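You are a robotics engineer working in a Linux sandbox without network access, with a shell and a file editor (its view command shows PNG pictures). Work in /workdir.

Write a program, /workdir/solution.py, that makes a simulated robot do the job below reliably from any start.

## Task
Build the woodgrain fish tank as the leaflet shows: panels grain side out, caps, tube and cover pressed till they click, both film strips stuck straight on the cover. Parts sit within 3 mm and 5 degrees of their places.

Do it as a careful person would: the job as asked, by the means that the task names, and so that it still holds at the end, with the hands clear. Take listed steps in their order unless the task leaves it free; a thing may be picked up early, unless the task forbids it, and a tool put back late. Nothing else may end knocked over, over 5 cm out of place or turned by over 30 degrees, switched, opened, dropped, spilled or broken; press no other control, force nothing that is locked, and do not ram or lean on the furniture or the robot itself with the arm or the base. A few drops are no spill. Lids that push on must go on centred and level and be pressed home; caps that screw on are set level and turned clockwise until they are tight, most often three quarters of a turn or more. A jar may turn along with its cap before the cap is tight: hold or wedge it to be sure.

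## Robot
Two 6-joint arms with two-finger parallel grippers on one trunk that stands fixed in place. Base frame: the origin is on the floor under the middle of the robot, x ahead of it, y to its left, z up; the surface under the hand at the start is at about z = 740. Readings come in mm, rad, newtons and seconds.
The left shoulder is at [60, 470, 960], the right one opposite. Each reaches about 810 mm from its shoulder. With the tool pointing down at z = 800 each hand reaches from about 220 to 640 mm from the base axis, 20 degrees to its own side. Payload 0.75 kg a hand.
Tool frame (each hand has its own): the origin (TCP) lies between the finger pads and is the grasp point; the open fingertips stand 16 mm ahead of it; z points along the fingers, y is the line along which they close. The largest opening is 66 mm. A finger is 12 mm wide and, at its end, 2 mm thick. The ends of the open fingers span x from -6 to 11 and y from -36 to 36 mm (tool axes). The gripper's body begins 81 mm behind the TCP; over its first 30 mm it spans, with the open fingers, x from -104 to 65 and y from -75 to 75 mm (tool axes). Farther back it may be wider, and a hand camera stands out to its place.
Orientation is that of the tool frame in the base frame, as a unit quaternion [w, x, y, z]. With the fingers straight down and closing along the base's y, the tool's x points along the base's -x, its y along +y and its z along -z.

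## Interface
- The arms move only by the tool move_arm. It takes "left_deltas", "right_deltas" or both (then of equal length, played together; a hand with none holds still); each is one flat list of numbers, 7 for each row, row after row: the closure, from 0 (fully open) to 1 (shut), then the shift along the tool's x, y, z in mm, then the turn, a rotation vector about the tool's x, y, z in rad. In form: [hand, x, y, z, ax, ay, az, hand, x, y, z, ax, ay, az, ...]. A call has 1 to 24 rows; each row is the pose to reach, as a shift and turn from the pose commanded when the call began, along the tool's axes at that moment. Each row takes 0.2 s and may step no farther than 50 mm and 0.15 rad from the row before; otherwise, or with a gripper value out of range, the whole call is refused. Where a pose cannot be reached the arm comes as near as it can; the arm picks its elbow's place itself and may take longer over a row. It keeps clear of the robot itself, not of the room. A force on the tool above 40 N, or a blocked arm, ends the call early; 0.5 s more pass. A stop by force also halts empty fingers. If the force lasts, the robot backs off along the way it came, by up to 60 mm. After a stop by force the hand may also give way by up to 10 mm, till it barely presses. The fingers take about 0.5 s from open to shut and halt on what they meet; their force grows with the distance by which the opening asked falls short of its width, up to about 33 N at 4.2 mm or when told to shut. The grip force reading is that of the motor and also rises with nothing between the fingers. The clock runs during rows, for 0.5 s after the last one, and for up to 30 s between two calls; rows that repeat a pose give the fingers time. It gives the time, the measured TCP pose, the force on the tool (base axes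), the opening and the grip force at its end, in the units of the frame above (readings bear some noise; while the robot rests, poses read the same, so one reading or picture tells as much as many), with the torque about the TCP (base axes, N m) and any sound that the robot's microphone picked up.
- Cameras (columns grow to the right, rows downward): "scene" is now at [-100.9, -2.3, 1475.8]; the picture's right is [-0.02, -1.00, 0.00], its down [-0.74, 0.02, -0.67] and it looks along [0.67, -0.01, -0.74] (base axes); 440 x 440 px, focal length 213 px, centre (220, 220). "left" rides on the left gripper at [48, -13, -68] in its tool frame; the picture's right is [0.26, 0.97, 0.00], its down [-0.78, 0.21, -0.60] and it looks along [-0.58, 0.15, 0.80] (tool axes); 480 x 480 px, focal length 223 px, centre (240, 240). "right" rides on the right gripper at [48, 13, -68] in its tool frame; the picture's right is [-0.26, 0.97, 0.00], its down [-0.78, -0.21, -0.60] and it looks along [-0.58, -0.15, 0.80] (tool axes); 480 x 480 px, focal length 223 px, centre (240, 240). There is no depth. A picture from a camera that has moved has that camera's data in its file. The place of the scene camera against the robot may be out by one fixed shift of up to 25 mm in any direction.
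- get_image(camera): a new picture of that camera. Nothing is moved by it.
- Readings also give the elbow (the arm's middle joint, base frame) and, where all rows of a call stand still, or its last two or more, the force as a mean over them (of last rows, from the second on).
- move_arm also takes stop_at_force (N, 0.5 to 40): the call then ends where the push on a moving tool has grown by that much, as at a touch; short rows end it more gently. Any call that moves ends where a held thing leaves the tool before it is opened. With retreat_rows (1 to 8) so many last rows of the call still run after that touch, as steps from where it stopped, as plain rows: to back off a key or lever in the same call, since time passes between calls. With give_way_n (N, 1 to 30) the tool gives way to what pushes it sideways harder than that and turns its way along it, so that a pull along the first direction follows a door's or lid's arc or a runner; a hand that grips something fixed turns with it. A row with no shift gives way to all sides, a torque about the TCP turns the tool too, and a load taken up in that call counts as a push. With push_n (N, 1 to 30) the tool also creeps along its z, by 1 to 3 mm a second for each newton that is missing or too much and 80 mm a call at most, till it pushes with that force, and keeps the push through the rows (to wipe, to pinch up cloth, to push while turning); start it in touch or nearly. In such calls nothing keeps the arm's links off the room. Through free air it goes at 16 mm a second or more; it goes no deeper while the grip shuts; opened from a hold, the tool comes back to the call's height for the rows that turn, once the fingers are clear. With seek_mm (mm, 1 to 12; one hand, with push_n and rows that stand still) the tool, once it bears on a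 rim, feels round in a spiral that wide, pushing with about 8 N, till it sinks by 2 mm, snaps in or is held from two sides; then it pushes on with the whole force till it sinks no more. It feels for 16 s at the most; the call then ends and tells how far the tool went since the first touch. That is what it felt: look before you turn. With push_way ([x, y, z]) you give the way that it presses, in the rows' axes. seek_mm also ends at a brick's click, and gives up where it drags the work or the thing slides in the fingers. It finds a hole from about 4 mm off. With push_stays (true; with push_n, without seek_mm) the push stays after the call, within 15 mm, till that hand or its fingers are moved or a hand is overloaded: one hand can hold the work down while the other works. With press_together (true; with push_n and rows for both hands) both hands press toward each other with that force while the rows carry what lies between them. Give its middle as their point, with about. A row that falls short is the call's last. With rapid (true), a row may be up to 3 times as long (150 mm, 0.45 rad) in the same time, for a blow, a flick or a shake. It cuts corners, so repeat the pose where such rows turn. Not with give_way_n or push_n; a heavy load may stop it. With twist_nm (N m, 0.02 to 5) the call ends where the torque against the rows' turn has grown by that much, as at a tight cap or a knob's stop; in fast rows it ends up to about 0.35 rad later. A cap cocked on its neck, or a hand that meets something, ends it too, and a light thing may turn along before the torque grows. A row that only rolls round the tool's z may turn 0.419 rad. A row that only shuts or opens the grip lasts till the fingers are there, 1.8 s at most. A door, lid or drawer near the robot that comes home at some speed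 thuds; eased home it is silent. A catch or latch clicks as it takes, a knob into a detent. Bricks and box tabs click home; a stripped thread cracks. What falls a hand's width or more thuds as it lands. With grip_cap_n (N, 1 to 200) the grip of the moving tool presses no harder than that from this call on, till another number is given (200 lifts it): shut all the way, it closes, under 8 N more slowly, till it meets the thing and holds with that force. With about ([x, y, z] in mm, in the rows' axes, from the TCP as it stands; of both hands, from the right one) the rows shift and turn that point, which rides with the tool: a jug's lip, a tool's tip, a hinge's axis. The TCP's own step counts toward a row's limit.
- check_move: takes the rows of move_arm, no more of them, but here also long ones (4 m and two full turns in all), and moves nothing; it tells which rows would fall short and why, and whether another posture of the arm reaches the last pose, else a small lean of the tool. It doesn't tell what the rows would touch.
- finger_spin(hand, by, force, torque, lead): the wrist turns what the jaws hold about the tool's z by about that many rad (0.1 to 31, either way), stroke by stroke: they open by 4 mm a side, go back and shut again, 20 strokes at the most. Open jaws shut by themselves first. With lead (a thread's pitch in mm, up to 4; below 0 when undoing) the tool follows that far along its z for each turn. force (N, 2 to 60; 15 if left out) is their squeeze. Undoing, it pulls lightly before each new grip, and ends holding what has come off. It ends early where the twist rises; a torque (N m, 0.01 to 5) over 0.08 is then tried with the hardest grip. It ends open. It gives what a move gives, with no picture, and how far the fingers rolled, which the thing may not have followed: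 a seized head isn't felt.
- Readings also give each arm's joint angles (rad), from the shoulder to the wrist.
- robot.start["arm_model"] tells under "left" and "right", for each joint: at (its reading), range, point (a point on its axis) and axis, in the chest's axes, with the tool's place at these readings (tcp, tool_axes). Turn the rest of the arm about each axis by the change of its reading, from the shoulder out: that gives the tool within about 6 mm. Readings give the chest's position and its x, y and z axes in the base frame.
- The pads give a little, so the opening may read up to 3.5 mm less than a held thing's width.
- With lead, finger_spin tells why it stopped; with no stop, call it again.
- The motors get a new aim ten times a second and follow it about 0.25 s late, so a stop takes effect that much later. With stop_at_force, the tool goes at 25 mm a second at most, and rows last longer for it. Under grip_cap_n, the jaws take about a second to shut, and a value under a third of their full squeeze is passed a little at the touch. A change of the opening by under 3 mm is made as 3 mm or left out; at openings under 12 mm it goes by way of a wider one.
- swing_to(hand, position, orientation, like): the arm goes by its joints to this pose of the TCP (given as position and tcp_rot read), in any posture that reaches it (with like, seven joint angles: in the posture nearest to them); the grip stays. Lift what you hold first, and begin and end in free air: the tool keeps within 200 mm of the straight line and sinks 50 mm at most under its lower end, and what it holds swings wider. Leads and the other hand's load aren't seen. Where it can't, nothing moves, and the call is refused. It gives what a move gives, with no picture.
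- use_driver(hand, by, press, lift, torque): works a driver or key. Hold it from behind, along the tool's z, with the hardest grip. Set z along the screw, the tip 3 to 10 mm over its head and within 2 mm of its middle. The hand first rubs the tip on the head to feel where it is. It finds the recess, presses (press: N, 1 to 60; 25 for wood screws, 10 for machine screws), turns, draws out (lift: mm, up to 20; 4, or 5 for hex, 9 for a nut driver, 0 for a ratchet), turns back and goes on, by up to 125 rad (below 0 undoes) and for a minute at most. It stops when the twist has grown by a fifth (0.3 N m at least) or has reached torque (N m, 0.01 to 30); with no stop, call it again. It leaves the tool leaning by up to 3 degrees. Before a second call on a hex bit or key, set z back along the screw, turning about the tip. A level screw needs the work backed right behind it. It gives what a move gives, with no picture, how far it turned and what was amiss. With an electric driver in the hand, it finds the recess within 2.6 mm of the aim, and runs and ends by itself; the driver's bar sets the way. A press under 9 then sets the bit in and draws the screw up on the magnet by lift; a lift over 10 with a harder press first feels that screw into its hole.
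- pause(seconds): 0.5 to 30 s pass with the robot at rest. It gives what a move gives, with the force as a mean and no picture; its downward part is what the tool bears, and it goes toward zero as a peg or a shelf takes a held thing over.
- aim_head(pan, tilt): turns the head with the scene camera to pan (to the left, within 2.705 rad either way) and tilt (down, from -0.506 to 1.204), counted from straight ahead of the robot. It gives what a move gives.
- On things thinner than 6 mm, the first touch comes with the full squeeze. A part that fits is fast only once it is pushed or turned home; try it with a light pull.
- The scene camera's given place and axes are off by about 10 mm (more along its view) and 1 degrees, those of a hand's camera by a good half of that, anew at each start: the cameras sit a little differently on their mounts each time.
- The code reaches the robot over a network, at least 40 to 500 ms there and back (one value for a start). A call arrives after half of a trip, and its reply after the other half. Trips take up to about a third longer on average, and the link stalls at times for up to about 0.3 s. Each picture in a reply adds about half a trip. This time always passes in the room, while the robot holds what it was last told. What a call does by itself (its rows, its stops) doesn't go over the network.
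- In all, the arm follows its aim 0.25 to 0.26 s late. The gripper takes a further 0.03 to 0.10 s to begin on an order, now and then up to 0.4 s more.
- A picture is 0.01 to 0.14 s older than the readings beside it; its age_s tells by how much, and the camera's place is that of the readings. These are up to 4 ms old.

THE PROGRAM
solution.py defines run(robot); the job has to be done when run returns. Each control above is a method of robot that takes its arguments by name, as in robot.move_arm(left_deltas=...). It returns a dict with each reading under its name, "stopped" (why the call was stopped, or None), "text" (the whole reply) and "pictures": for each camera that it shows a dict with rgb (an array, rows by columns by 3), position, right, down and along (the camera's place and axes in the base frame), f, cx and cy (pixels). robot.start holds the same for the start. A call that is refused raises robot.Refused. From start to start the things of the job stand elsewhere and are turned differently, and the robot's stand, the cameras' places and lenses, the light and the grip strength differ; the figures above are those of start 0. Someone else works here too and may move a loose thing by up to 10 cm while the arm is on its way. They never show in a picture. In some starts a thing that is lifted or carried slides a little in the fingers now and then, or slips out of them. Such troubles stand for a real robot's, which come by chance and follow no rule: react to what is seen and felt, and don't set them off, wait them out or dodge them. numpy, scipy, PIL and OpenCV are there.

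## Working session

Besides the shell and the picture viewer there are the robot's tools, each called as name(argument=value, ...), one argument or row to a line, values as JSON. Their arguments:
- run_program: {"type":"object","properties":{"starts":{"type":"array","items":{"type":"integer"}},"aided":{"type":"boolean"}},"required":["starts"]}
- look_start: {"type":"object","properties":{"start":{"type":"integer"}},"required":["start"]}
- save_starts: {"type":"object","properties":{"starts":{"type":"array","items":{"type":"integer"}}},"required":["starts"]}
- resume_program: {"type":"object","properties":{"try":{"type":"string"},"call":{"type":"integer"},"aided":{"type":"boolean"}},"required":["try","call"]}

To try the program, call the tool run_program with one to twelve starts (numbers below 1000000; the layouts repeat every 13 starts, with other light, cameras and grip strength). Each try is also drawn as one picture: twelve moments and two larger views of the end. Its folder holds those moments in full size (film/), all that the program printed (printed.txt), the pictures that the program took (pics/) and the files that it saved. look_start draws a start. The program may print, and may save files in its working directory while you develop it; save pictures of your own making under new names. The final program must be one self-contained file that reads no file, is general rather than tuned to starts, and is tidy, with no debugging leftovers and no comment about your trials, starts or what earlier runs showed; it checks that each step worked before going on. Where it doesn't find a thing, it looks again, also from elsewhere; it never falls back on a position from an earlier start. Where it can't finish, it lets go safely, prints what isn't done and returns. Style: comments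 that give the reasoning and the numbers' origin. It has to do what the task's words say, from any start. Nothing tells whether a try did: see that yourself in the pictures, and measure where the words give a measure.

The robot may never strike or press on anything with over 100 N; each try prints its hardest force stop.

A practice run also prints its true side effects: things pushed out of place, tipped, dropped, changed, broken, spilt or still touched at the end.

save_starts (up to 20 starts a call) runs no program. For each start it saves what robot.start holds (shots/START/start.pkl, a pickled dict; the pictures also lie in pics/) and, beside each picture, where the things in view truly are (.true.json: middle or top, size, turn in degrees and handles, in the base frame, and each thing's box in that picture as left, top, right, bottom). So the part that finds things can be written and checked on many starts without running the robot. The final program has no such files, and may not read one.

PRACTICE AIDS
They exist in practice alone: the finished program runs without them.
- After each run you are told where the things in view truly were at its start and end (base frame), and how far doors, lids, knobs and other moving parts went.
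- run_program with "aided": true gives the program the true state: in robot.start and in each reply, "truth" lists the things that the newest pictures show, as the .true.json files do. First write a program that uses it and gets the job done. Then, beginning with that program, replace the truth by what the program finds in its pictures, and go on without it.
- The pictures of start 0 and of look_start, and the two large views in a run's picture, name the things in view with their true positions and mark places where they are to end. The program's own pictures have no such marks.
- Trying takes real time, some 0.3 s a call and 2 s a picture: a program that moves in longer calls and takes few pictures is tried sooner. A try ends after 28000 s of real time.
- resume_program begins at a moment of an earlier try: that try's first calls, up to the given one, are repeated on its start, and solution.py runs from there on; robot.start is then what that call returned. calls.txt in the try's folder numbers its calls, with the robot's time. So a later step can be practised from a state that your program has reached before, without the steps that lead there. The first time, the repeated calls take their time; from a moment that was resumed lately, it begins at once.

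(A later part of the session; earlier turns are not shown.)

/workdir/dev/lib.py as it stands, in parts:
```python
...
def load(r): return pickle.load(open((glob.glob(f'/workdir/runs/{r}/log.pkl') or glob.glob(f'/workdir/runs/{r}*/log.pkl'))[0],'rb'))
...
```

run_program(
  starts=[174,122,187,190,191,192,193,194],
  aided=true,
)

```text
start 174: the program ran to its end; ended at 1521 s after 616 calls; force stops 0; side effects: none; picture: runs/047_start174/film.png
truly, at the start (base frame, mm): fish tank plinth middle [483.0, 122.0, 777.0], turned -84.0 degrees; long woodgrain panel middle [394.0, 380.0, 777.0], turned -90.0 degrees; long woodgrain panel middle [432.0, 380.0, 777.0], turned -90.0 degrees; short woodgrain panel middle [318.0, 380.0, 777.0], turned -90.0 degrees; short woodgrain panel middle [356.0, 380.0, 777.0], turned -90.0 degrees; small clear tank middle [537.0, 370.0, 809.0], turned -90.0 degrees; small tank hood middle [599.0, -252.0, 764.0], turned 179.0 degrees; small woodgrain film strip middle [310.0, 100.0, 772.0], turned -90.0 degrees; small woodgrain film strip middle [365.0, 100.0, 772.0], turned -90.0 degrees; corner cap middle [323.0, -89.0, 758.0], turned 101.0 degrees; corner cap middle [588.0, -48.0, 758.0], turned 33.0 degrees; corner cap middle [605.0, -101.0, 758.0], turned -17.0 degrees; corner cap middle [633.0, -131.0, 748.0], turned -104.0 degrees; lamp tube middle [335.0, -200.0, 768.0], turned -90.0 degrees; light cover middle [417.0, -200.0, 764.0], turned -90.0 degrees; wooden tube rest middle [335.0, -200.0, 761.0], turned -90.0 degrees
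truly, at the end (base frame, mm): fish tank plinth middle [478.0, 94.0, 777.0], turned -91.0 degrees; long woodgrain panel middle [411.0, 95.0, 777.0], turned -91.0 degrees; small clear tank middle [478.0, 94.0, 817.0], turned -92.0 degrees; small tank hood middle [478.0, 93.0, 887.0], turned -91.0 degrees; small woodgrain film strip middle [520.0, 91.0, 912.0], turned -91.0 degrees; small woodgrain film strip middle [492.0, 92.0, 901.0], turned -91.0 degrees; light cover middle [508.0, 92.0, 896.0], turned -91.0 degrees; wooden panel stand middle [374.0, 380.0, 758.0], turned -91.0 degrees; folded teal t-shirt middle [479.0, -669.0, 769.0], turned -89.0 degrees; wooden tube rest middle [335.0, -200.0, 761.0], turned -90.0 degrees; folded teal t-shirt middle [496.0, -664.0, 749.0], turned -91.0 degrees
The fish tank is built.
calls 616 pics 159 real 1869 in calls 1509

start 122: the program ran to its end; ended at 1250 s after 595 calls; force stops 0; side effects: none; picture: runs/047_start122/film.png
truly, at the start (base frame, mm): fish tank plinth middle [483.0, 122.0, 777.0], turned -84.0 degrees; long woodgrain panel middle [394.0, 380.0, 777.0], turned -90.0 degrees; long woodgrain panel middle [432.0, 380.0, 777.0], turned -90.0 degrees; short woodgrain panel middle [318.0, 380.0, 777.0], turned -90.0 degrees; short woodgrain panel middle [356.0, 380.0, 777.0], turned -90.0 degrees; small clear tank middle [537.0, 370.0, 809.0], turned -90.0 degrees; small tank hood middle [599.0, -252.0, 764.0], turned 179.0 degrees; small woodgrain film strip middle [310.0, 100.0, 772.0], turned -90.0 degrees; small woodgrain film strip middle [365.0, 100.0, 772.0], turned -90.0 degrees; corner cap middle [323.0, -89.0, 758.0], turned 101.0 degrees; corner cap middle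 [588.0, -48.0, 758.0], turned 33.0 degrees; corner cap middle [605.0, -101.0, 758.0], turned -17.0 degrees; corner cap middle [633.0, -131.0, 748.0], turned -104.0 degrees; lamp tube middle [335.0, -200.0, 768.0], turned -90.0 degrees; light cover middle [417.0, -200.0, 764.0], turned -90.0 degrees; waxed film block middle [338.0, 100.0, 761.0], turned -90.0 degrees
truly, at the end (base frame, mm): fish tank plinth middle [475.0, 92.0, 777.0], turned -92.0 degrees; long woodgrain panel middle [408.0, 95.0, 777.0], turned -92.0 degrees; small clear tank middle [475.0, 92.0, 817.0], turned -93.0 degrees; small tank hood middle [476.0, 92.0, 887.0], turned -93.0 degrees; small woodgrain film strip middle [518.0, 90.0, 912.0], turned -92.0 degrees; small woodgrain film strip middle [489.0, 91.0, 901.0], turned -92.0 degrees; light cover middle [506.0, 90.0, 896.0], turned -92.0 degrees; wooden panel stand middle [378.0, 380.0, 758.0], turned -90.0 degrees; wooden tube rest middle [333.0, -200.0, 761.0], turned -90.0 degrees; folded teal t-shirt middle [479.0, -669.0, 769.0], turned -89.0 degrees; folded teal t-shirt middle [496.0, -664.0, 749.0], turned -91.0 degrees
The fish tank is built.
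calls 595 pics 158 real 1631 in calls 1266

start 187: the program ran to its end; ended at 1396 s after 617 calls; force stops 0; side effects: none; picture: runs/047_start187/film.png
truly, at the start (base frame, mm): fish tank plinth middle [483.0, 122.0, 777.0], turned -84.0 degrees; long woodgrain panel middle [394.0, 380.0, 777.0], turned -90.0 degrees; long woodgrain panel middle [432.0, 380.0, 777.0], turned -90.0 degrees; short woodgrain panel middle [318.0, 380.0, 777.0], turned -90.0 degrees; short woodgrain panel middle [356.0, 380.0, 777.0], turned -90.0 degrees; small clear tank middle [537.0, 370.0, 809.0], turned -90.0 degrees; small tank hood middle [599.0, -252.0, 764.0], turned 179.0 degrees; small woodgrain film strip middle [310.0, 100.0, 772.0], turned -90.0 degrees; small woodgrain film strip middle [365.0, 100.0, 772.0], turned -90.0 degrees; corner cap middle [323.0, -89.0, 758.0], turned 101.0 degrees; corner cap middle [588.0, -48.0, 758.0], turned 33.0 degrees; corner cap middle [605.0, -101.0, 758.0], turned -17.0 degrees; corner cap middle [633.0, -131.0, 748.0], turned -104.0 degrees; lamp tube middle [335.0, -200.0, 768.0], turned -90.0 degrees; light cover middle [417.0, -200.0, 764.0], turned -90.0 degrees; wooden tube rest middle [335.0, -200.0, 761.0], turned -90.0 degrees
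truly, at the end (base frame, mm): fish tank plinth middle [475.0, 91.0, 777.0], turned -90.0 degrees; long woodgrain panel middle [408.0, 92.0, 777.0], turned -90.0 degrees; short woodgrain panel middle [475.0, -16.0, 777.0], turned 0.0 degrees; small clear tank middle [476.0, 91.0, 817.0], turned -90.0 degrees; small tank hood middle [477.0, 91.0, 887.0], turned -90.0 degrees; small woodgrain film strip middle [518.0, 90.0, 911.0], turned -91.0 degrees; small woodgrain film strip middle [489.0, 90.0, 900.0], turned -91.0 degrees; corner cap middle [407.0, -16.0, 807.0], turned -4.0 degrees; light cover middle [507.0, 90.0, 896.0], turned -91.0 degrees; wooden panel stand middle [373.0, 380.0, 758.0], turned -90.0 degrees; folded teal t-shirt middle [479.0, -669.0, 769.0], turned -89.0 degrees; wooden tube rest middle [333.0, -201.0, 761.0], turned -90.0 degrees; folded teal t-shirt middle [496.0, -664.0, 749.0], turned -91.0 degrees
The fish tank is built.
calls 617 pics 160 real 1781 in calls 1451

start 190: the program ran to its end; ended at 1146 s after 559 calls; force stops 0; side effects: none; picture: runs/047_start190/film.png
truly, at the start (base frame, mm): fish tank plinth middle [565.0, 31.0, 777.0], turned 88.0 degrees; long woodgrain panel middle [444.0, 330.0, 777.0], turned -90.0 degrees; long woodgrain panel middle [482.0, 330.0, 777.0], turned -90.0 degrees; short woodgrain panel middle [368.0, 330.0, 777.0], turned -90.0 degrees; short woodgrain panel middle [406.0, 330.0, 777.0], turned -90.0 degrees; small clear tank middle [587.0, 320.0, 809.0], turned -90.0 degrees; small tank hood middle [612.0, -297.0, 764.0], turned -96.0 degrees; small woodgrain film strip middle [360.0, 50.0, 772.0], turned -90.0 degrees; small woodgrain film strip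 middle [415.0, 50.0, 772.0], turned -90.0 degrees; corner cap middle [373.0, -40.0, 758.0], turned -10.0 degrees; corner cap middle [415.0, -102.0, 758.0], turned -90.0 degrees; corner cap middle [615.0, -139.0, 758.0], turned 172.0 degrees; corner cap middle [576.0, -116.0, 758.0], turned 153.0 degrees; lamp tube middle [385.0, -250.0, 768.0], turned -90.0 degrees; light cover middle [467.0, -250.0, 764.0], turned -90.0 degrees; wooden tube rest middle [385.0, -250.0, 761.0], turned -90.0 degrees
truly, at the end (base frame, mm): fish tank plinth middle [520.0, 41.0, 777.0], turned 93.0 degrees; long woodgrain panel middle [453.0, 38.0, 777.0], turned -87.0 degrees; short woodgrain panel middle [514.0, 148.0, 777.0], turned -177.0 degrees; short woodgrain panel middle [525.0, -65.0, 777.0], turned 3.0 degrees; small clear tank middle [521.0, 42.0, 817.0], turned -87.0 degrees; small tank hood middle [522.0, 41.0, 887.0], turned -87.0 degrees; small woodgrain film strip middle [563.0, 44.0, 912.0], turned -87.0 degrees; small woodgrain film strip middle [534.0, 41.0, 900.0], turned -87.0 degrees; corner cap middle [447.0, 145.0, 807.0], turned 136.0 degrees; light cover middle [552.0, 43.0, 896.0], turned -87.0 degrees; wooden panel stand middle [426.0, 331.0, 758.0], turned -90.0 degrees; wooden tube rest middle [386.0, -250.0, 761.0], turned -90.0 degrees; folded teal t-shirt middle [529.0, -719.0, 769.0], turned -89.0 degrees
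The fish tank is built.
calls 559 pics 142 real 1490 in calls 1196

start 191: the program ran to its end; ended at 1598 s after 733 calls; force stops 1, the hardest at 82 N; side effects: aq cover is still touched; aq film1 is still touched; picture: runs/047_start191/film.png
truly, at the start (base frame, mm): fish tank plinth middle [483.0, 58.0, 777.0], turned 87.0 degrees; long woodgrain panel middle [395.0, 324.0, 777.0], turned -90.0 degrees; long woodgrain panel middle [433.0, 324.0, 777.0], turned -90.0 degrees; short woodgrain panel middle [319.0, 324.0, 777.0], turned -90.0 degrees; short woodgrain panel middle [357.0, 324.0, 777.0], turned -90.0 degrees; small clear tank middle [538.0, 313.0, 809.0], turned -90.0 degrees; small tank hood middle [538.0, -257.0, 764.0], turned -90.0 degrees; small woodgrain film strip middle [309.0, 44.0, 772.0], turned -90.0 degrees; small woodgrain film strip middle [364.0, 44.0, 772.0], turned -90.0 degrees; corner cap middle [287.0, -153.0, 758.0], turned 79.0 degrees; corner cap middle [385.0, -129.0, 758.0], turned 89.0 degrees; corner cap middle [566.0, -88.0, 758.0], turned 179.0 degrees; corner cap middle [439.0, -131.0, 758.0], turned 167.0 degrees; lamp tube middle [333.0, -256.0, 768.0], turned -90.0 degrees; light cover middle [415.0, -256.0, 764.0], turned -90.0 degrees; waxed film block middle [337.0, 44.0, 761.0], turned -90.0 degrees
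truly, at the end (base frame, mm): fish tank plinth middle [420.0, 251.0, 777.0], turned 127.0 degrees; long woodgrain panel middle [473.0, 291.0, 777.0], turned 127.0 degrees; long woodgrain panel middle [367.0, 210.0, 777.0], turned -53.0 degrees; short woodgrain panel middle [484.0, 166.0, 777.0], turned 37.0 degrees; short woodgrain panel middle [355.0, 335.0, 777.0], turned -143.0 degrees; small clear tank middle [419.0, 252.0, 817.0], turned -53.0 degrees; small tank hood middle [325.0, -443.0, 962.0], turned -123.0 degrees; small woodgrain film strip middle [370.0, -456.0, 970.0], turned -123.0 degrees; small woodgrain film strip middle [344.0, -440.0, 966.0], turned -123.0 degrees; corner cap middle [408.0, 378.0, 807.0], turned -140.0 degrees; corner cap middle [432.0, 125.0, 807.0], turned -109.0 degrees; corner cap middle [301.0, 295.0, 807.0], turned -44.0 degrees; light cover middle [352.0, -458.0, 963.0], turned -123.0 degrees; wooden panel stand middle [301.0, 382.0, 758.0], turned -62.0 degrees; wooden tube rest middle [333.0, -256.0, 761.0], turned -90.0 degrees; folded teal t-shirt middle [479.0, -719.0, 769.0], turned -89.0 degrees
Gave up: the film strip doesn't lie flat. Not done: pressing the film strip on the slope.
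calls 733 pics 159 real 2144 in calls 1946

start 192: the program ran to its end; ended at 1459 s after 620 calls; force stops 0; side effects: none; picture: runs/047_start192/film.png
truly, at the start (base frame, mm): fish tank plinth middle [500.0, 50.0, 777.0], turned -90.0 degrees; long woodgrain panel middle [394.0, 330.0, 777.0], turned -90.0 degrees; long woodgrain panel middle [432.0, 330.0, 777.0], turned -90.0 degrees; short woodgrain panel middle [318.0, 330.0, 777.0], turned -90.0 degrees; short woodgrain panel middle [356.0, 330.0, 777.0], turned -90.0 degrees; small clear tank middle [537.0, 320.0, 809.0], turned -90.0 degrees; small tank hood middle [590.0, -252.0, 764.0], turned -5.0 degrees; small woodgrain film strip middle [310.0, 50.0, 772.0], turned -90.0 degrees; small woodgrain film strip middle [365.0, 50.0, 772.0], turned -90.0 degrees; corner cap middle [286.0, -157.0, 758.0], turned 114.0 degrees; corner cap middle [426.0, -113.0, 758.0], turned -43.0 degrees; corner cap middle [525.0, -123.0, 758.0], turned 102.0 degrees; corner cap middle [471.0, -126.0, 758.0], turned 11.0 degrees; lamp tube middle [335.0, -250.0, 768.0], turned -90.0 degrees; light cover middle [417.0, -250.0, 764.0], turned -90.0 degrees; waxed film block middle [338.0, 50.0, 761.0], turned -90.0 degrees
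truly, at the end (base frame, mm): fish tank plinth middle [468.0, 35.0, 777.0], turned -90.0 degrees; long woodgrain panel middle [401.0, 36.0, 777.0], turned -90.0 degrees; short woodgrain panel middle [468.0, 142.0, 777.0], turned 180.0 degrees; small clear tank middle [468.0, 36.0, 817.0], turned -90.0 degrees; small tank hood middle [469.0, 35.0, 887.0], turned -90.0 degrees; small woodgrain film strip middle [511.0, 33.0, 912.0], turned -91.0 degrees; small woodgrain film strip middle [482.0, 35.0, 900.0], turned -91.0 degrees; corner cap middle [401.0, 143.0, 807.0], turned -23.0 degrees; light cover middle [499.0, 35.0, 896.0], turned -91.0 degrees; wooden panel stand middle [375.0, 330.0, 758.0], turned -90.0 degrees; wooden tube rest middle [336.0, -250.0, 761.0], turned -91.0 degrees; folded teal t-shirt middle [479.0, -719.0, 769.0], turned -89.0 degrees; folded teal t-shirt middle [496.0, -714.0, 749.0], turned -91.0 degrees
The fish tank is built.
calls 620 pics 149 real 1700 in calls 1499

start 193: the program ran to its end; ended at 1217 s after 625 calls; force stops 0; side effects: none; picture: runs/047_start193/film.png
truly, at the start (base frame, mm): fish tank plinth middle [500.0, 50.0, 777.0], turned -90.0 degrees; long woodgrain panel middle [394.0, 330.0, 777.0], turned -90.0 degrees; long woodgrain panel middle [432.0, 330.0, 777.0], turned -90.0 degrees; short woodgrain panel middle [318.0, 330.0, 777.0], turned -90.0 degrees; short woodgrain panel middle [356.0, 330.0, 777.0], turned -90.0 degrees; small clear tank middle [537.0, 320.0, 809.0], turned -90.0 degrees; small tank hood middle [641.0, -266.0, 763.0], turned 5.0 degrees; small woodgrain film strip middle [310.0, 50.0, 772.0], turned -90.0 degrees; small woodgrain film strip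 middle [365.0, 50.0, 772.0], turned -90.0 degrees; corner cap middle [356.0, -74.0, 758.0], turned -114.0 degrees; corner cap middle [513.0, -93.0, 758.0], turned -157.0 degrees; corner cap middle [422.0, -114.0, 758.0], turned -76.0 degrees; corner cap middle [596.0, -125.0, 758.0], turned 163.0 degrees; lamp tube middle [335.0, -250.0, 768.0], turned -90.0 degrees; light cover middle [451.0, -264.0, 764.0], turned 101.0 degrees; wooden tube rest middle [335.0, -250.0, 761.0], turned -90.0 degrees
truly, at the end (base frame, mm): fish tank plinth middle [473.0, 35.0, 777.0], turned -91.0 degrees; long woodgrain panel middle [407.0, 36.0, 777.0], turned -91.0 degrees; short woodgrain panel middle [471.0, -71.0, 777.0], turned -1.0 degrees; short woodgrain panel middle [475.0, 142.0, 777.0], turned 179.0 degrees; small clear tank middle [474.0, 35.0, 817.0], turned -91.0 degrees; small tank hood middle [475.0, 35.0, 887.0], turned -91.0 degrees; small woodgrain film strip middle [515.0, 35.0, 911.0], turned -91.0 degrees; small woodgrain film strip middle [488.0, 36.0, 901.0], turned -91.0 degrees; corner cap middle [408.0, 144.0, 807.0], turned 176.0 degrees; light cover middle [505.0, 35.0, 896.0], turned -91.0 degrees; wooden panel stand middle [373.0, 331.0, 758.0], turned -90.0 degrees; wooden tube rest middle [335.0, -250.0, 761.0], turned -91.0 degrees; folded teal t-shirt middle [479.0, -719.0, 769.0], turned -89.0 degrees; folded teal t-shirt middle [496.0, -714.0, 749.0], turned -91.0 degrees
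The fish tank is built.
calls 625 pics 154 real 1569 in calls 1277

start 194: the program ran to its end; ended at 1188 s after 575 calls; force stops 0; side effects: none; picture: runs/047_start194/film.png
truly, at the start (base frame, mm): fish tank plinth middle [550.0, 0.0, 777.0], turned -90.0 degrees; long woodgrain panel middle [444.0, 280.0, 777.0], turned -90.0 degrees; long woodgrain panel middle [482.0, 280.0, 777.0], turned -90.0 degrees; short woodgrain panel middle [368.0, 280.0, 777.0], turned -90.0 degrees; short woodgrain panel middle [406.0, 280.0, 777.0], turned -90.0 degrees; small clear tank middle [587.0, 270.0, 809.0], turned -90.0 degrees; small tank hood middle [669.0, -363.0, 764.0], turned -58.0 degrees; small woodgrain film strip middle [360.0, 0.0, 772.0], turned -90.0 degrees; small woodgrain film strip middle [415.0, 0.0, 772.0], turned -90.0 degrees; corner cap middle [329.0, -261.0, 758.0], turned 141.0 degrees; corner cap middle [397.0, -194.0, 758.0], turned -180.0 degrees; corner cap middle [393.0, -143.0, 758.0], turned -158.0 degrees; corner cap middle [631.0, -152.0, 758.0], turned -153.0 degrees; lamp tube middle [385.0, -300.0, 768.0], turned -90.0 degrees; light cover middle [467.0, -300.0, 764.0], turned -90.0 degrees; wooden tube rest middle [385.0, -300.0, 761.0], turned -90.0 degrees
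truly, at the end (base frame, mm): fish tank plinth middle [521.0, -35.0, 777.0], turned -92.0 degrees; long woodgrain panel middle [454.0, -33.0, 777.0], turned -92.0 degrees; short woodgrain panel middle [516.0, -142.0, 777.0], turned -2.0 degrees; short woodgrain panel middle [525.0, 72.0, 777.0], turned 178.0 degrees; small clear tank middle [522.0, -36.0, 817.0], turned -92.0 degrees; small tank hood middle [521.0, -37.0, 887.0], turned -92.0 degrees; small woodgrain film strip middle [562.0, -40.0, 912.0], turned -91.0 degrees; small woodgrain film strip middle [535.0, -38.0, 901.0], turned -92.0 degrees; corner cap middle [449.0, -140.0, 807.0], turned 109.0 degrees; light cover middle [551.0, -38.0, 896.0], turned -92.0 degrees; wooden tube rest middle [387.0, -300.0, 761.0], turned -90.0 degrees; wooden panel stand middle [426.0, 280.0, 758.0], turned -90.0 degrees
The fish tank is built.
calls 575 pics 143 real 1548 in calls 1249
```

```bash
cd /workdir; pkill -f mon.sh; awk 'NF>5' /tmp/mon.txt | awk 'NR%12==1' | cut -c1-200; grep -n "=====" runs/047_start191/dbg.txt | tail -4; awk -F'[][]' '/===== 17/{p=1} p' runs/047_start191/dbg.txt | cut -c1-230 | head -110
```

```text
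419:[516] ===== 17 lay_film  clock None
457:[558] ===== 18 press_film  clock 1192.7
499:[733] ===== 19 retire  clock 1598.0
501:[733] ===== 20 retire  clock 1598.0
[516] ===== 17 lay_film  clock None
[517] __init__ [(0, 0), (0, 0)] 
[522]   look l 0.83/349 cap 0.62/53
[523]   look r 0.96/546
[524] move (22, 22, -17) [ 1.7 -0.9 -7.2  0.2 -0.1 -0.3] [-2.7 -0.1  0.1] [-0.5 -0.2 -0.2] [(515, 40, 912, 0), (364, 44, 772, 0)] 
[525] move (22, 22, -17) [ 0.6  0.2 -7.3 -0.3 -0.1 -0.1] [-0.1 -0.7  1.7] [-0.6  0.1 -0.7] [(515, 40, 912, 0), (364, 44, 772, 0)] 
[526]   look l 0.80/275
[527]   look r 0.95/326 finger* 0.50/10
[528] move (22, -0.5, -20) [  0.   -0.6 -10.7  -0.5   0.1   0.8] [ 0.3 -0.3 -0.2] [-1.9 -1.2  0.9] [(515, 40, 912, 0), (364, 44, 772, 0)] 
[529] move (22, 0, -2) [-0.6  0.6  4.3 -0.1  0.1  1. ] [-0.1 -0.3 -1.4] [ 0.4  0.4 -0.2] [(515, 40, 912, 0), (364, 44, 778, 0)] 
[530] move (14, 0, -1) [ 1.1  0.4  5.5 -0.4 -0.2  1.2] [-0.9 -0.8  0.3] [ 1.2  1.3 -1.5] [(515, 40, 912, 0), (364, 44, 780, 0)] 
[531] move (6, 1.7, -1.5) [-1.3 -0.2 -0.1  0.8  0.2  0.9] [-0.6  1.4 -0.6] [-0.9 -0.1 -1.2] [(515, 40, 912, 0), (364, 43, 779, 0)] 
[532] move (6, 1.7, -1.5) [ 0.3  0.6  1.  -0.3 -0.  -0.1] [-0.3  0.3  0. ] [-0.3 -1.1  0.1] [(515, 40, 912, 0), (364, 44, 780, 0)] 
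[534] move (0, -4, 12) [ 0.9  0.6 12.3 -1.5 -0.2 -0.1] [ 2.7 -0.7 -3. ] [ 1.4  0.9 -0.3] [(515, 40, 912, 0), (365, 46, 786, 40)] 3s
[535] move (0, -9, 24) [-0.3  0.3 24.2 -1.   0.  -0. ] [ 0.3 -0.6  0.3] [-1.5 -1.1 -0.6] [(515, 40, 912, 0), (363, 45, 792, 0)] 3s
[536] move (0, -12, 40) [ 0.5  1.  40.4 -1.3 -0.  -0.3] [ 0.2 -0.2 -1.4] [ 0.6  1.5 -1.3] [(515, 40, 912, 0), (364, 46, 803, 1)] 3s
[537] move (0, -6, 55) [-0.2  0.6 54.8 -0.9 -0.1 -0.2] [ 0.1  0.1 -0.8] [-0.6 -1.6 -1.6] [(515, 40, 912, 0), (363, 45, 822, 0)] 2s
[538] move (0, -1, 55) [-0.5  0.6 55.4 -0.3 -0.2 -0.4] [-0.1 -0.8  0.6] [ 0.1  0.7 -0.8] [(515, 40, 912, 0), (363, 46, 831, 0)] 
[539] move (0, np.float64(1.5283081463101467), 55) [-1.2  0.6 55.3 -0.1  0.2 -0.2] [ 0.6 -0.4  0.1] [0.9 1.4 0.1] [(515, 40, 912, 0), (362, 46, 834, 1)] 
[540] move (0, np.float64(2.2385986483856346), 55) [-1.9  0.4 55.9 -0.4  0.4 -0.2] [ 0.2 -3.2 -0.7] [-1.1  1.9 -0.9] [(515, 40, 912, 0), (362, 45, 834, 1)] 2s
[541] move (0, np.float64(2.2491595247587672), 55) [-1.6  0.1 56.2 -0.5  0.2 -0.1] [-0.9 -3.2  0.5] [-1.2  2.9 -0.4] [(515, 40, 912, 0), (363, 44, 834, 1)] 2s
[542] move (0, np.float64(2.318291524362263), 55) [-1.5 -0.2 56.4  0.   0.2 -0.3] [ 0.7 -2.9  0.1] [0.  3.  0.1] [(515, 40, 912, 0), (364, 44, 834, 1)] 2s
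[543] move (0, -6, 55) [ 0.6 -0.3 55.6  1.  -0.1 -0.3] [ 2.  -1.3 -0.7] [ 1.4  1.2 -0.6] [(515, 40, 912, 0), (364, 45, 822, 2)] 2s
[544] move (0, -2, 28) [-0.4  0.9 26.   0.7  0.3 -0.7] [ 3.9 -0.9  0.3] [2.4 1.7 0.4] [(515, 40, 912, 0), (512, 41, 938, 2)] 6s
[547] move (0, -2, 28) [ 1.   0.3 28.3  0.9 -0.3 -0.4] [-1.  -0.4 -1. ] [ 1.7  0.5 -0.2] [(515, 40, 912, 0), (468, 42, 921, 46)] 16s
[548] move (0, np.float64(0.40834591762869765), 14) [-1.4 -0.  14.   0.2  0.5 -0.3] [-0.3  1.1 -0.4] [-0.5 -0.1 -1.2] [(515, 40, 912, 0), (473, 42, 914, 45)] 2s
[549] move (0, np.float64(2.9442664015253026), 10) [ 0.2 -1.5 12.2  0.4 -0.1 -0.6] [-0.6 -2.9  0.2] [1.3 3.3 1. ] [(515, 40, 912, 0), (475, 40, 915, 46)] 2s
[550]   look l 0.86/404 short panel 0.62/58
[551]   look r 0.86/179 plinth 0.65/23
[551] see_strip 0.7821782178217822 [ 2.2 -0.9 12.   0.6 -2.1 -0.7] 3s
[552] move (0, np.float64(1.9629288042267095), 7) [-1.8 -1.4  8.4  0.2  0.1 -0.4] [ 0.3 -2.2  0.4] [-0.9  1.2 -0.2] [(515, 40, 912, 0), (476, 42, 908, 45)] 2s
[553] move (0, np.float64(1.9063164101734646), 4.5) [-2.6 -0.5  5.7  0.2  0.3 -0.3] [-0.2 -1.2 -1.3] [-1.3  0.2 -1.5] [(515, 40, 912, 0), (478, 43, 907, 45)] 
[554] move (0, np.float64(1.9942858307047155), 2.5) [-0.9  0.   3.8 -0.3  0.1 -0.3] [ 0.9 -1.5 -0.2] [ 0.6  2.5 -1.1] [(515, 40, 912, 0), (481, 44, 907, 45)] 
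[555] move (0, np.float64(2.0794253823764106), -1) [ 0.4 -0.   1.5 -0.2 -0.  -0.3] [ 0.  -0.9  1.9] [1.3 2.6 0.1] [(516, 39, 912, 0), (483, 43, 906, 45)] 3s
[556]   look l 0.87/424 short panel 0.59/51
[557]   look r 0.85/175 plinth 0.55/22
[557] see_strip 0.7647058823529411 [ 1.3  0.   0.2 -0.  -0.1 -0.3] 3s
[558] checkpoint
[558] ===== 18 press_film  clock 1192.7
[560] dab film strip left
[563]   >> stopped in row 10 (right hand): the force on the tool passed its limit at 82 N (the readings are from after the stop); the commanded pose is now the measured one | 
[563] TROUBLE stopped on the way
[571] dab film strip left
[582] dab film strip right
[595]   look l 0.64/349 plinth(LOST) 0.05/37 hood(LOST) 0.00/0 cover(LOST) 0.00/0 tank(LOST) 0.00/0 long panel(LOST) 0.00/8 long panel(LOST) 0.00/0 short panel(LOST) 0.03/34 short panel(LOST) 0.00/0 film strip(LOST) 0.00/0 film st
[596]   look r 0.45/137 board 0.34/101
[596] see_strip 0.0 [ 0. -0. -0.  0. -0. -0.] 4s
[596] TROUBLE the film strip doesn't lie flat
[597] dab film strip left
[609] dab film strip right
[622]   look l 0.84/267
[623]   look r 0.31/143 finger* 0.62/34 board 0.30/53 film strip 0.12/56
[623] see_strip 0.125 [ 5.   1.2  0.  -0.  -0.   0.2] 2s
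[623] TROUBLE the film strip doesn't lie flat
[624] dab film strip left
[636] dab film strip left
[648]   look l 0.44/184 film strip 0.00/103
[649]   look r 0.88/171
[649] see_strip 0.0 [-0. -0. -0. -0. -0. -0.] 2s
[649] TROUBLE the film strip doesn't lie flat
[651] dab film strip left
[663] dab film strip right
[676]   look l 0.84/268
[677]   look r 0.32/148 board 0.41/41 film strip 0.03/71
[677] see_strip 0.028169014084507043 [-1.4 -1.7 -0.   0.   0.  -0.4] 2s
[677] TROUBLE the film strip doesn't lie flat
[679] dab film strip left
[691] dab film strip right
[704]   look l 0.84/266
[705]   look r 0.32/147 board 0.40/45 film strip 0.00/67
[705] see_strip 0.0 [ 0.2 -0.   0.  -0.   0.  -0.4] 2s
[705] TROUBLE the film strip doesn't lie flat
[706] dab film strip left
[718] dab film strip right
[731]   look l 0.82/267
[732]   look r 0.40/145 board 0.42/52 film strip 0.03/58
[732] see_strip 0.034482758620689655 [ 1.3  0.2 -0.  -0.  -0.  -0.6] 
[732] TROUBLE the film strip doesn't lie flat
[733] TROUBLE the film strip doesn't lie flat
[733] checkpoint
[733] ===== 19 retire  clock 1598.0
[733] checkpoint
[733] ===== 20 retire  clock 1598.0awk: fatal: cannot open file `/tmp/mon.txt' for reading: No such file or directory
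```

View /workdir/runs/047_start191/film.png

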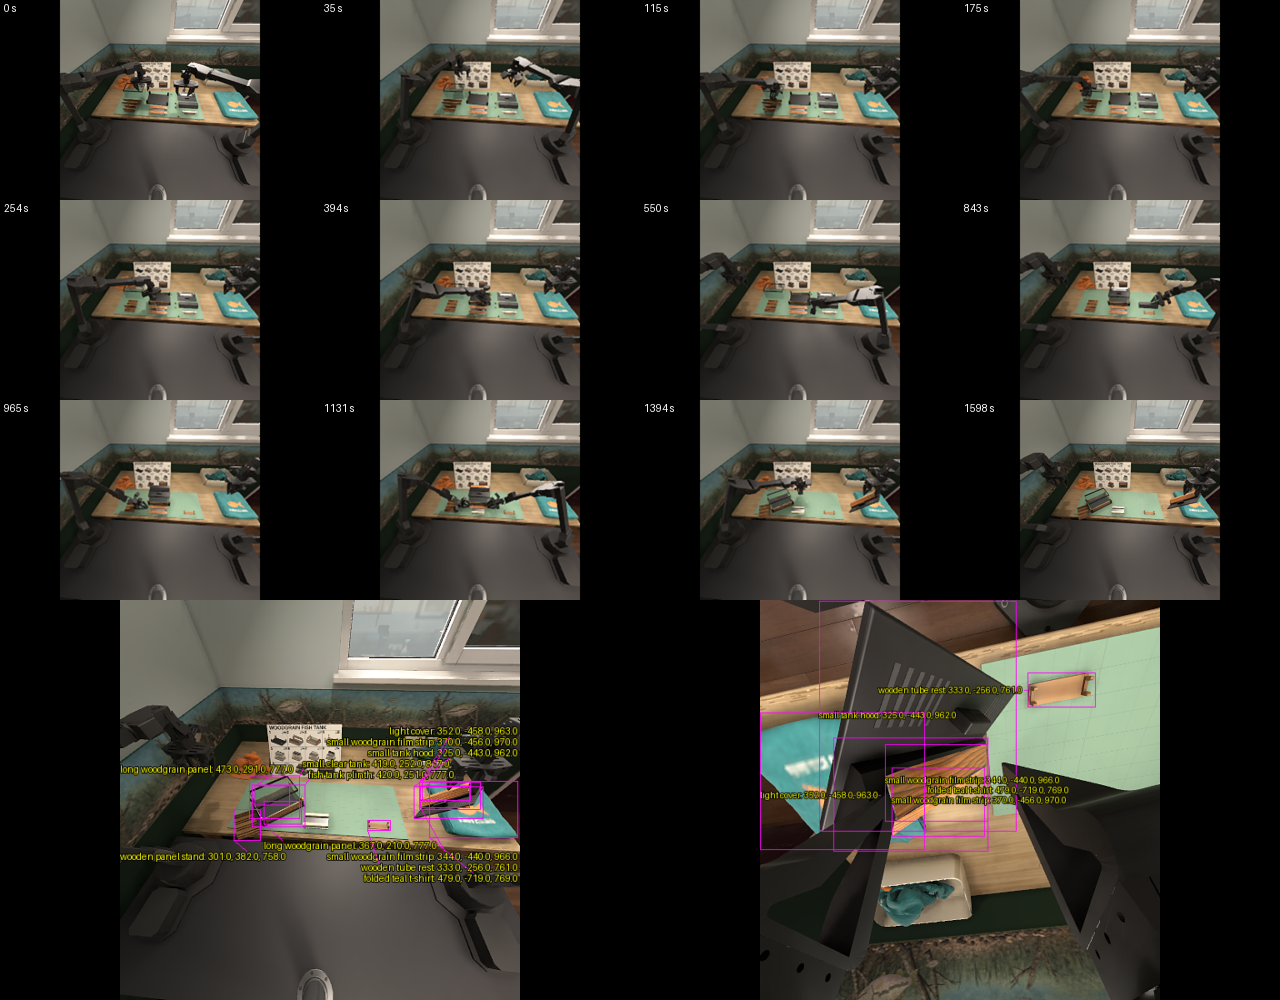

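```bash
cd /workdir; ls /tmp | head -20; python - <<'EOF'
import pickle,numpy as np
np.set_printoptions(precision=2,suppress=True,linewidth=200)
D=pickle.load(open('runs/047_start191/log.pkl','rb'))
for i in range(557,572):
    e=D['log'][i]; r=e['rep']; kw=e['kw']
    print(i+1,e['name'],{k:(len(v)//7 if 'deltas' in k else v) for k,v in kw.items()},r.get('clock'))
    if 'left_position' in r:
        for s in ('left','right'): print('   ',s[0],r[s+'_position'],r[s+'_force'],r[s+'_width'],np.array(r[s+'_joint angles'] if s+'_joint angles' in r else r.get(s+'_joints')))
        print('   ',[(t['name'][-6:],[int(c) for c in t['centre']],t['tilt']) for t in r.get('truth') or [] if any(k in t['name'] for k in('plinth','hood','strip'))])
for i in (561,562):
    print(np.array(D['log'][i]['kw']['left_deltas']).reshape(-1,7))
print(D['log'][562]['rep']['text'])
EOF
```

```text
30_old.py
a.py
a.txt
a1
a2
av.txt
b.py
b.txt
b1
b2
bash_jobs.1000
bash_tool_48dcea3d-4cc6-4c7c-9f22-8c993003170a
c.py
c2.py
d1.txt
d2.txt
e.py
e1.py
e10.py
e2.py
558 move_arm {'left_deltas': 2, 'right_deltas': 2} 1192.7
    l [466.5, 126.7, 907.3] [0.9, -0.5, -0.5] 0.0 [0.49 0.41 0.   2.   2.01 0.67 1.36]
    r [476.9, -45.5, 917.5] [0.7, 1.7, 0.4] 0.0 [ 0.65  0.52  0.    1.77  2.09  0.52 -1.68]
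    [('plinth', [475, 42, 777], 0), ('k hood', [475, 40, 887], 0), (' strip', [516, 39, 912], 0), (' strip', [483, 43, 906], 45)]
559 move_arm {'left_deltas': 4} 1194.4
    l [466.3, 126.4, 907.4] [-0.6, -0.9, -0.9] 6.1 [0.49 0.41 0.   2.   2.01 0.67 1.36]
    r [476.9, -45.6, 917.6] [0.6, 1.4, -1.5] 0.0 [ 0.65  0.52  0.    1.77  2.08  0.52 -1.68]
    [('plinth', [475, 42, 777], 0), ('k hood', [474, 40, 887], 0), (' strip', [516, 39, 912], 0), (' strip', [483, 43, 906], 45)]
560 move_arm {'left_deltas': 11} 1197.3
    l [452.1, 149.6, 918.5] [0.5, -0.2, -0.8] 6.1 [0.45 0.33 0.   2.08 1.97 0.69 1.38]
    r [476.7, -45.6, 917.6] [0.5, 1.8, -0.2] 0.0 [ 0.65  0.52  0.    1.77  2.08  0.52 -1.68]
    [('plinth', [475, 42, 777], 0), ('k hood', [474, 40, 887], 0), (' strip', [515, 39, 912], 0), (' strip', [483, 45, 906], 45)]
561 move_arm {'left_deltas': 4} 1199.1
    l [452.1, 149.6, 918.7] [-0.9, 0.4, -1.2] 0.0 [0.45 0.33 0.   2.08 1.97 0.69 1.38]
    r [476.7, -45.6, 917.7] [1.1, 0.7, -0.2] 0.0 [ 0.65  0.52  0.    1.77  2.08  0.52 -1.68]
    [('plinth', [475, 42, 777], 0), ('k hood', [474, 40, 887], 0), (' strip', [515, 39, 912], 0), (' strip', [483, 45, 906], 45)]
562 move_arm {'left_deltas': 24} 1204.7
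    l [442.8, 58.6, 962.1] [-3.5, 3.0, -0.7] 0.0 [0.72 0.43 0.   1.39 0.37 0.88 0.27]
    r [476.7, -45.7, 917.7] [-0.2, 0.8, 0.1] 0.0 [ 0.65  0.52  0.    1.77  2.09  0.52 -1.68]
    [('plinth', [475, 41, 777], 0), ('k hood', [474, 40, 887], 0), (' strip', [516, 39, 912], 0), (' strip', [483, 45, 906], 45)]
563 move_arm {'left_deltas': 10} 1207.5
    l [480.4, 54.7, 944.9] [-1.4, 2.2, -1.0] 0.0 [ 0.79  0.56  0.    1.2  -0.03  0.94 -0.03]
    r [483.4, -48.3, 928.3] [-1.0, -0.6, -1.5] 2.3 [ 0.64  0.5   0.    1.77  2.12  0.52 -1.69]
    [('plinth', [474, 42, 777], 0), ('k hood', [487, 42, 901], 2), (' strip', [528, 36, 925], 2), (' strip', [500, 43, 916], 46)]
564 move_arm {'right_deltas': 4} 1209.0
    l [480.4, 54.7, 944.9] [-0.5, 0.9, -1.1] 0.0 [ 0.79  0.56  0.    1.2  -0.03  0.94 -0.03]
    r [483.5, -48.0, 929.1] [-1.3, -1.8, -2.0] 6.5 [ 0.64  0.5   0.    1.77  2.11  0.53 -1.68]
    [('plinth', [474, 42, 777], 0), ('k hood', [490, 40, 899], 3), (' strip', [531, 34, 923], 3), (' strip', [502, 42, 914], 45)]
565 move_arm {'right_deltas': 13} 1212.4
    l [480.4, 54.6, 945.0] [-0.4, 0.9, -0.2] 0.0 [ 0.79  0.56  0.    1.2  -0.03  0.94 -0.03]
    r [476.3, -75.0, 949.1] [1.1, 1.7, -3.1] 6.5 [ 0.6   0.41  0.    1.87  2.14  0.56 -1.69]
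    [('plinth', [474, 42, 777], 0), ('k hood', [485, 14, 922], 1), (' strip', [526, 6, 946], 1), (' strip', [498, 15, 937], 45)]
566 move_arm {'left_deltas': 9} 1214.9
    l [481.3, 55.0, 1013.8] [0.6, -0.2, 0.6] 0.0 [ 0.79  0.52  0.    1.05 -0.03  1.1  -0.02]
    r [476.1, -75.0, 949.2] [1.8, 1.1, -2.0] 6.5 [ 0.6   0.41  0.    1.87  2.14  0.56 -1.69]
    [('plinth', [474, 42, 777], 0), ('k hood', [485, 14, 922], 1), (' strip', [526, 6, 946], 1), (' strip', [498, 15, 937], 45)]
567 move_arm {'right_deltas': 13} 1218.3
    l [481.2, 54.8, 1014.1] [0.7, -1.5, -0.5] 0.0 [ 0.79  0.52  0.    1.05 -0.03  1.1  -0.02]
    r [483.0, -80.7, 1008.8] [0.6, -0.4, -3.0] 6.5 [ 0.59  0.3   0.    1.82  1.92  0.5  -1.42]
    [('plinth', [474, 42, 777], 0), ('k hood', [494, 9, 984], 1), (' strip', [534, -1, 1008], 1), (' strip', [506, 9, 999], 44)]
568 move_arm {'left_deltas': 15} 1222.0
    l [329.7, 447.0, 1062.6] [0.7, -0.1, 1.5] 0.0 [ 0.1  -0.32  0.    1.9  -0.02  1.52 -0.03]
    r [482.8, -80.7, 1009.7] [1.1, 0.6, -3.1] 6.5 [ 0.59  0.3   0.    1.82  1.93  0.5  -1.42]
    [('plinth', [474, 42, 777], 0), ('k hood', [494, 9, 985], 1), (' strip', [534, -1, 1009], 1), (' strip', [507, 9, 1000], 44)]
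569 swing_to {'hand': 'left', 'position': [331.2306495621606, 445.8734567382884, 1064.5465140662207], 'orientation': [0.020162141569296767, 0.06663734245016562, 0.9974349930207308, 0.016624901090040996], 'like': [0.11448839495963199, -0.3123313835999971, 0.0, 1.8823298596315545, -0.03515824283999022, 1.5329070146332127, -0.018278567009854137]} 1223.0
    l [329.4, 446.6, 1060.3] [-3.3, -0.1, -2.0] 0.0 [ 0.11 -0.31  0.    1.9  -0.04  1.53 -0.02]
    r [482.8, -80.6, 1009.9] [0.1, 1.4, -3.6] 6.5 [ 0.59  0.3   0.    1.82  1.93  0.5  -1.42]
    [('plinth', [474, 42, 777], 0), ('k hood', [494, 9, 985], 1), (' strip', [534, -1, 1009], 1), (' strip', [507, 9, 1000], 44)]
570 move_arm {'right_deltas': 20} 1227.7
    l [330.1, 446.2, 1061.2] [-1.7, 0.4, -1.0] 0.0 [ 0.11 -0.31  0.    1.89 -0.04  1.53 -0.02]
    r [320.8, -447.7, 1055.1] [2.1, -0.2, -1.1] 6.5 [ 0.05 -0.32  0.    1.92  0.04  1.54 -0.04]
    [('plinth', [474, 42, 777], 0), ('k hood', [298, -416, 968], 70), (' strip', [345, -425, 964], 70), (' strip', [318, -412, 967], 63)]
571 move_arm {'right_deltas': 4} 1229.3
    l [330.2, 446.2, 1061.4] [-2.0, 0.0, -1.6] 0.0 [ 0.12 -0.31  0.    1.89 -0.04  1.53 -0.02]
    r [321.8, -447.3, 1055.7] [-1.8, -0.5, -3.3] 6.5 [ 0.07 -0.32  0.    1.92  0.01  1.54 -0.03]
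    [('plinth', [474, 42, 777], 0), ('k hood', [299, -418, 968], 70), (' strip', [346, -426, 965], 70), (' strip', [319, -413, 967], 64)]
572 move_arm {'left_deltas': 14} 1232.9
    l [474.6, 49.6, 944.0] [-2.9, 4.4, -1.4] 0.0 [ 0.8   0.56  0.    1.2  -0.04  0.93 -0.02]
    r [322.2, -447.1, 1056.1] [-1.0, 0.1, -2.9] 6.5 [ 0.08 -0.32  0.    1.92  0.01  1.54 -0.03]
    [('plinth', [474, 42, 777], 0), ('k hood', [300, -418, 968], 70), (' strip', [347, -426, 965], 70), (' strip', [319, -413, 967], 64)]
[[ 1.   -4.28  6.54  9.38 -0.03 -0.04  0.11]
 [ 1.   -4.04 14.93 13.96 -0.06 -0.06  0.22]
 [ 1.   -4.12 22.87 18.18 -0.09 -0.09  0.34]
 [ 1.   -4.46 30.34 22.06 -0.12 -0.11  0.45]
 [ 1.   -5.01 37.31 25.63 -0.15 -0.13  0.57]
 [ 1.   -5.69 43.75 28.91 -0.18 -0.15  0.68]
 [ 1.   -6.47 49.65 31.93 -0.21 -0.17  0.8 ]
 [ 1.   -7.26 54.99 34.7  -0.24 -0.19  0.91]
 [ 1.   -8.02 59.77 37.24 -0.27 -0.21  1.03]
 [ 1.   -8.68 63.98 39.59 -0.3  -0.22  1.15]
 [ 1.   -9.18 67.64 41.76 -0.33 -0.24  1.26]
 [ 1.   -9.45 70.75 43.77 -0.36 -0.26  1.38]
 [ 1.   -9.43 73.34 45.65 -0.39 -0.28  1.49]
 [ 1.   -9.07 75.43 47.4  -0.42 -0.29  1.61]
 [ 1.   -8.3  77.04 49.04 -0.45 -0.31  1.72]
 [ 1.   -7.07 78.21 50.58 -0.48 -0.33  1.84]
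 [ 1.   -5.32 78.98 52.04 -0.51 -0.35  1.95]
 [ 1.   -3.   79.4  53.42 -0.53 -0.37  2.07]
 [ 1.   -0.06 79.52 54.71 -0.56 -0.39  2.18]
 [ 1.    3.54 79.38 55.92 -0.59 -0.41  2.3 ]
 [ 1.    7.84 79.06 57.05 -0.62 -0.44  2.41]
 [ 1.   12.88 78.61 58.08 -0.65 -0.46  2.53]
 [ 1.   18.7  78.1  59.   -0.68 -0.5   2.64]
 [ 1.   25.32 77.6  59.79 -0.71 -0.53  2.75]]
[[  1.    -6.73  -0.99  -3.12  -0.04  -0.02   0.11]
 [  1.   -14.04  -2.17  -6.85  -0.08  -0.05   0.22]
 [  1.   -21.9   -3.6  -11.26  -0.13  -0.07   0.33]
 [  1.   -30.28  -5.35 -16.39  -0.17  -0.09   0.44]
 [  1.   -39.12  -7.45 -22.31  -0.23  -0.11   0.55]
 [  1.   -40.21  -1.48 -10.52  -0.26  -0.09   0.61]
 [  1.   -28.75  16.9   24.66  -0.28  -0.03   0.59]
 [  1.   -28.75  16.9   24.66  -0.28  -0.03   0.59]
 [  1.   -28.75  16.9   24.66  -0.28  -0.03   0.59]
 [  1.   -30.57  13.39  16.8   -0.28  -0.04   0.6 ]]
clock: 1207.5
left_position: [480.4, 54.7, 944.9]
left_tcp_rot: [0.21, 0.391, 0.893, -0.07]
left_force: [-1.4, 2.2, -1.0]
left_ft_torque: [-0.14, -0.08, 0.03]
left_width: 0.0
left_gripper_force: 23.9
left_joint angles: [0.787, 0.564, 0.0, 1.197, -0.03, 0.935, -0.028]
left_elbow: [208.8, 320.9, 1182.1]
right_position: [483.4, -48.3, 928.3]
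right_tcp_rot: [0.353, -0.179, 0.805, 0.442]
right_force: [-1.0, -0.6, -1.5]
right_ft_torque: [-0.33, 0.02, -0.02]
right_width: 2.3
right_gripper_force: 31.3
right_joint angles: [0.641, 0.503, 0.0, 1.77, 2.117, 0.524, -1.688]
right_elbow: [217.9, -352.0, 1193.9]
left joints allow a turn about the tool's z of: [2.967, -2.967]
chest position: [-0.1, -0.0, 960.0]
chest axes: [[1.0, 0.0, 0.0], [0.0, 1.0, 0.0], [0.0, 0.0, 1.0]]
head pan, tilt: [0.066, 0.876]
stops so far: 1, the hardest at 82 N
stopped in row 10 (right hand): the force on the tool passed its limit at 82 N (the readings are from after the stop); the commanded pose is now the measured one
```

```bash
cd /workdir; sed -n '558,566p' runs/047_start191/calls.txt | cut -c1-150; python - <<'EOF'
import pickle,numpy as np
D=pickle.load(open('runs/047_start191/log.pkl','rb'))
rows=D['log'][562]['kw']['left_deltas']
open('solution.py','w').write('''import numpy as np
from scipy.spatial.transform import Rotation as R
ROWS=np.array(%r).reshape(-1,7)
def T(r):
    M=np.eye(4); M[:3,:3]=R.from_rotvec(r[4:]).as_matrix(); M[:3,3]=r[1:4]; return M
def show(tag,r):
    print(tag,r['clock'],r.get('stopped'),r['left_position'],r['left_force'],r['right_position'],r['right_force'],r['right_width'],[(t['name'][-5:],[int(c) for c in t['centre']],t['tilt']) for t in r.get('truth') or [] if any(k in t['name'] for k in('hood','strip'))])
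def run(robot):
    show('start',robot.start)
    r=robot.move_arm(left_deltas=ROWS.ravel().tolist()); show('same',r)
    for c in ('right','left','scene'): robot.get_image(camera=c)
'''%rows)
EOF
cat dev/rs.sh
```

```text
558 1192.7 s move_arm
559 1194.4 s move_arm
560 1197.3 s move_arm
561 1199.1 s move_arm
562 1204.7 s move_arm
563 1207.5 s move_arm
564 1209.0 s move_arm
565 1212.4 s move_arm
566 1214.9 s move_arm
#!/bin/bash
# rs.sh run ck : registers the checkpoint and prints the call to resume at
echo "$1/ck$2.pkl" >> /workdir/dev/resume.txt
awk -v n=$2 '$1+0<=n && $1+0>0 && !/get_image/ {l=$0} END{print l}' /workdir/runs/$1/calls.txt | cut -c1-80
```

resume_program(
  try="047_start191",
  call=562,
  aided=true,
)

```text
start 191: the program ran to its end; ended at 1209 s after 4 calls; force stops 0; side effects: aq film1 is still touched; picture: runs/048_start191/film.png
truly, at the start (base frame, mm): fish tank plinth middle [483.0, 58.0, 777.0], turned 87.0 degrees; long woodgrain panel middle [395.0, 324.0, 777.0], turned -90.0 degrees; long woodgrain panel middle [433.0, 324.0, 777.0], turned -90.0 degrees; short woodgrain panel middle [319.0, 324.0, 777.0], turned -90.0 degrees; short woodgrain panel middle [357.0, 324.0, 777.0], turned -90.0 degrees; small clear tank middle [538.0, 313.0, 809.0], turned -90.0 degrees; small tank hood middle [538.0, -257.0, 764.0], turned -90.0 degrees; small woodgrain film strip middle [309.0, 44.0, 772.0], turned -90.0 degrees; small woodgrain film strip middle [364.0, 44.0, 772.0], turned -90.0 degrees; corner cap middle [287.0, -153.0, 758.0], turned 79.0 degrees; corner cap middle [385.0, -129.0, 758.0], turned 89.0 degrees; corner cap middle [566.0, -88.0, 758.0], turned 179.0 degrees; corner cap middle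 [439.0, -131.0, 758.0], turned 167.0 degrees; lamp tube middle [333.0, -256.0, 768.0], turned -90.0 degrees; light cover middle [415.0, -256.0, 764.0], turned -90.0 degrees; waxed film block middle [337.0, 44.0, 761.0], turned -90.0 degrees
truly, at the end (base frame, mm): fish tank plinth middle [475.0, 41.0, 777.0], turned 90.0 degrees; long woodgrain panel middle [541.0, 42.0, 777.0], turned 90.0 degrees; long woodgrain panel middle [408.0, 42.0, 777.0], turned -90.0 degrees; short woodgrain panel middle [475.0, -66.0, 777.0], turned 0.0 degrees; small clear tank middle [474.0, 41.0, 817.0], turned -90.0 degrees; small tank hood middle [474.0, 40.0, 887.0], turned -90.0 degrees; small woodgrain film strip middle [516.0, 39.0, 912.0], turned -90.0 degrees; small woodgrain film strip middle [483.0, 44.0, 906.0], turned -90.0 degrees; corner cap middle [542.0, -66.0, 807.0], turned 168.0 degrees; corner cap middle [407.0, -66.0, 807.0], turned -146.0 degrees; light cover middle [504.0, 40.0, 896.0], turned -90.0 degrees; green project board middle [444.0, 43.0, 744.0], turned -90.0 degrees; waxed film block middle [337.0, 45.0, 761.0], turned -90.0 degrees; woodgrain fish tank leaflet middle [752.0, 142.0, 873.0], turned -86.0 degrees; wooden tube rest middle [333.0, -256.0, 761.0], turned -90.0 degrees; wooden panel stand middle [377.0, 324.0, 758.0], turned -90.0 degrees
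start 1204.7 None [442.9, 58.6, 962.1] [-3.9, 4.0, -0.8] [476.5, -45.7, 917.8] [0.4, 2.1, 0.5] 0.0 [(' hood', [474, 40, 887], 0), ('strip', [516, 39, 912], 0), ('strip', [483, 45, 906], 45)]
same 1207.5 None [480.1, 54.6, 942.8] [0.5, -0.5, 0.1] [476.5, -45.8, 917.9] [0.0, 1.0, -0.8] 0.0 [(' hood', [474, 40, 887], 0), ('strip', [516, 39, 912], 0), ('strip', [483, 44, 906], 45)]
```

```bash
cd /workdir; ls runs/048_start191/pics; python - <<'EOF'
import cv2,glob,numpy as np
ims=[]
for k in ('right','left'):
    f=sorted(glob.glob(f'runs/048_start191/pics/*{k}.png'))[-1]; im=cv2.imread(f)
    ims.append(cv2.resize(im[::-1,::-1],(800,800),interpolation=cv2.INTER_CUBIC))
cv2.imwrite('v/a.png',np.hstack(ims))
EOF
```

```text
618_right.json
618_right.png
619_left.json
619_left.png
620_scene.json
620_scene.png
```

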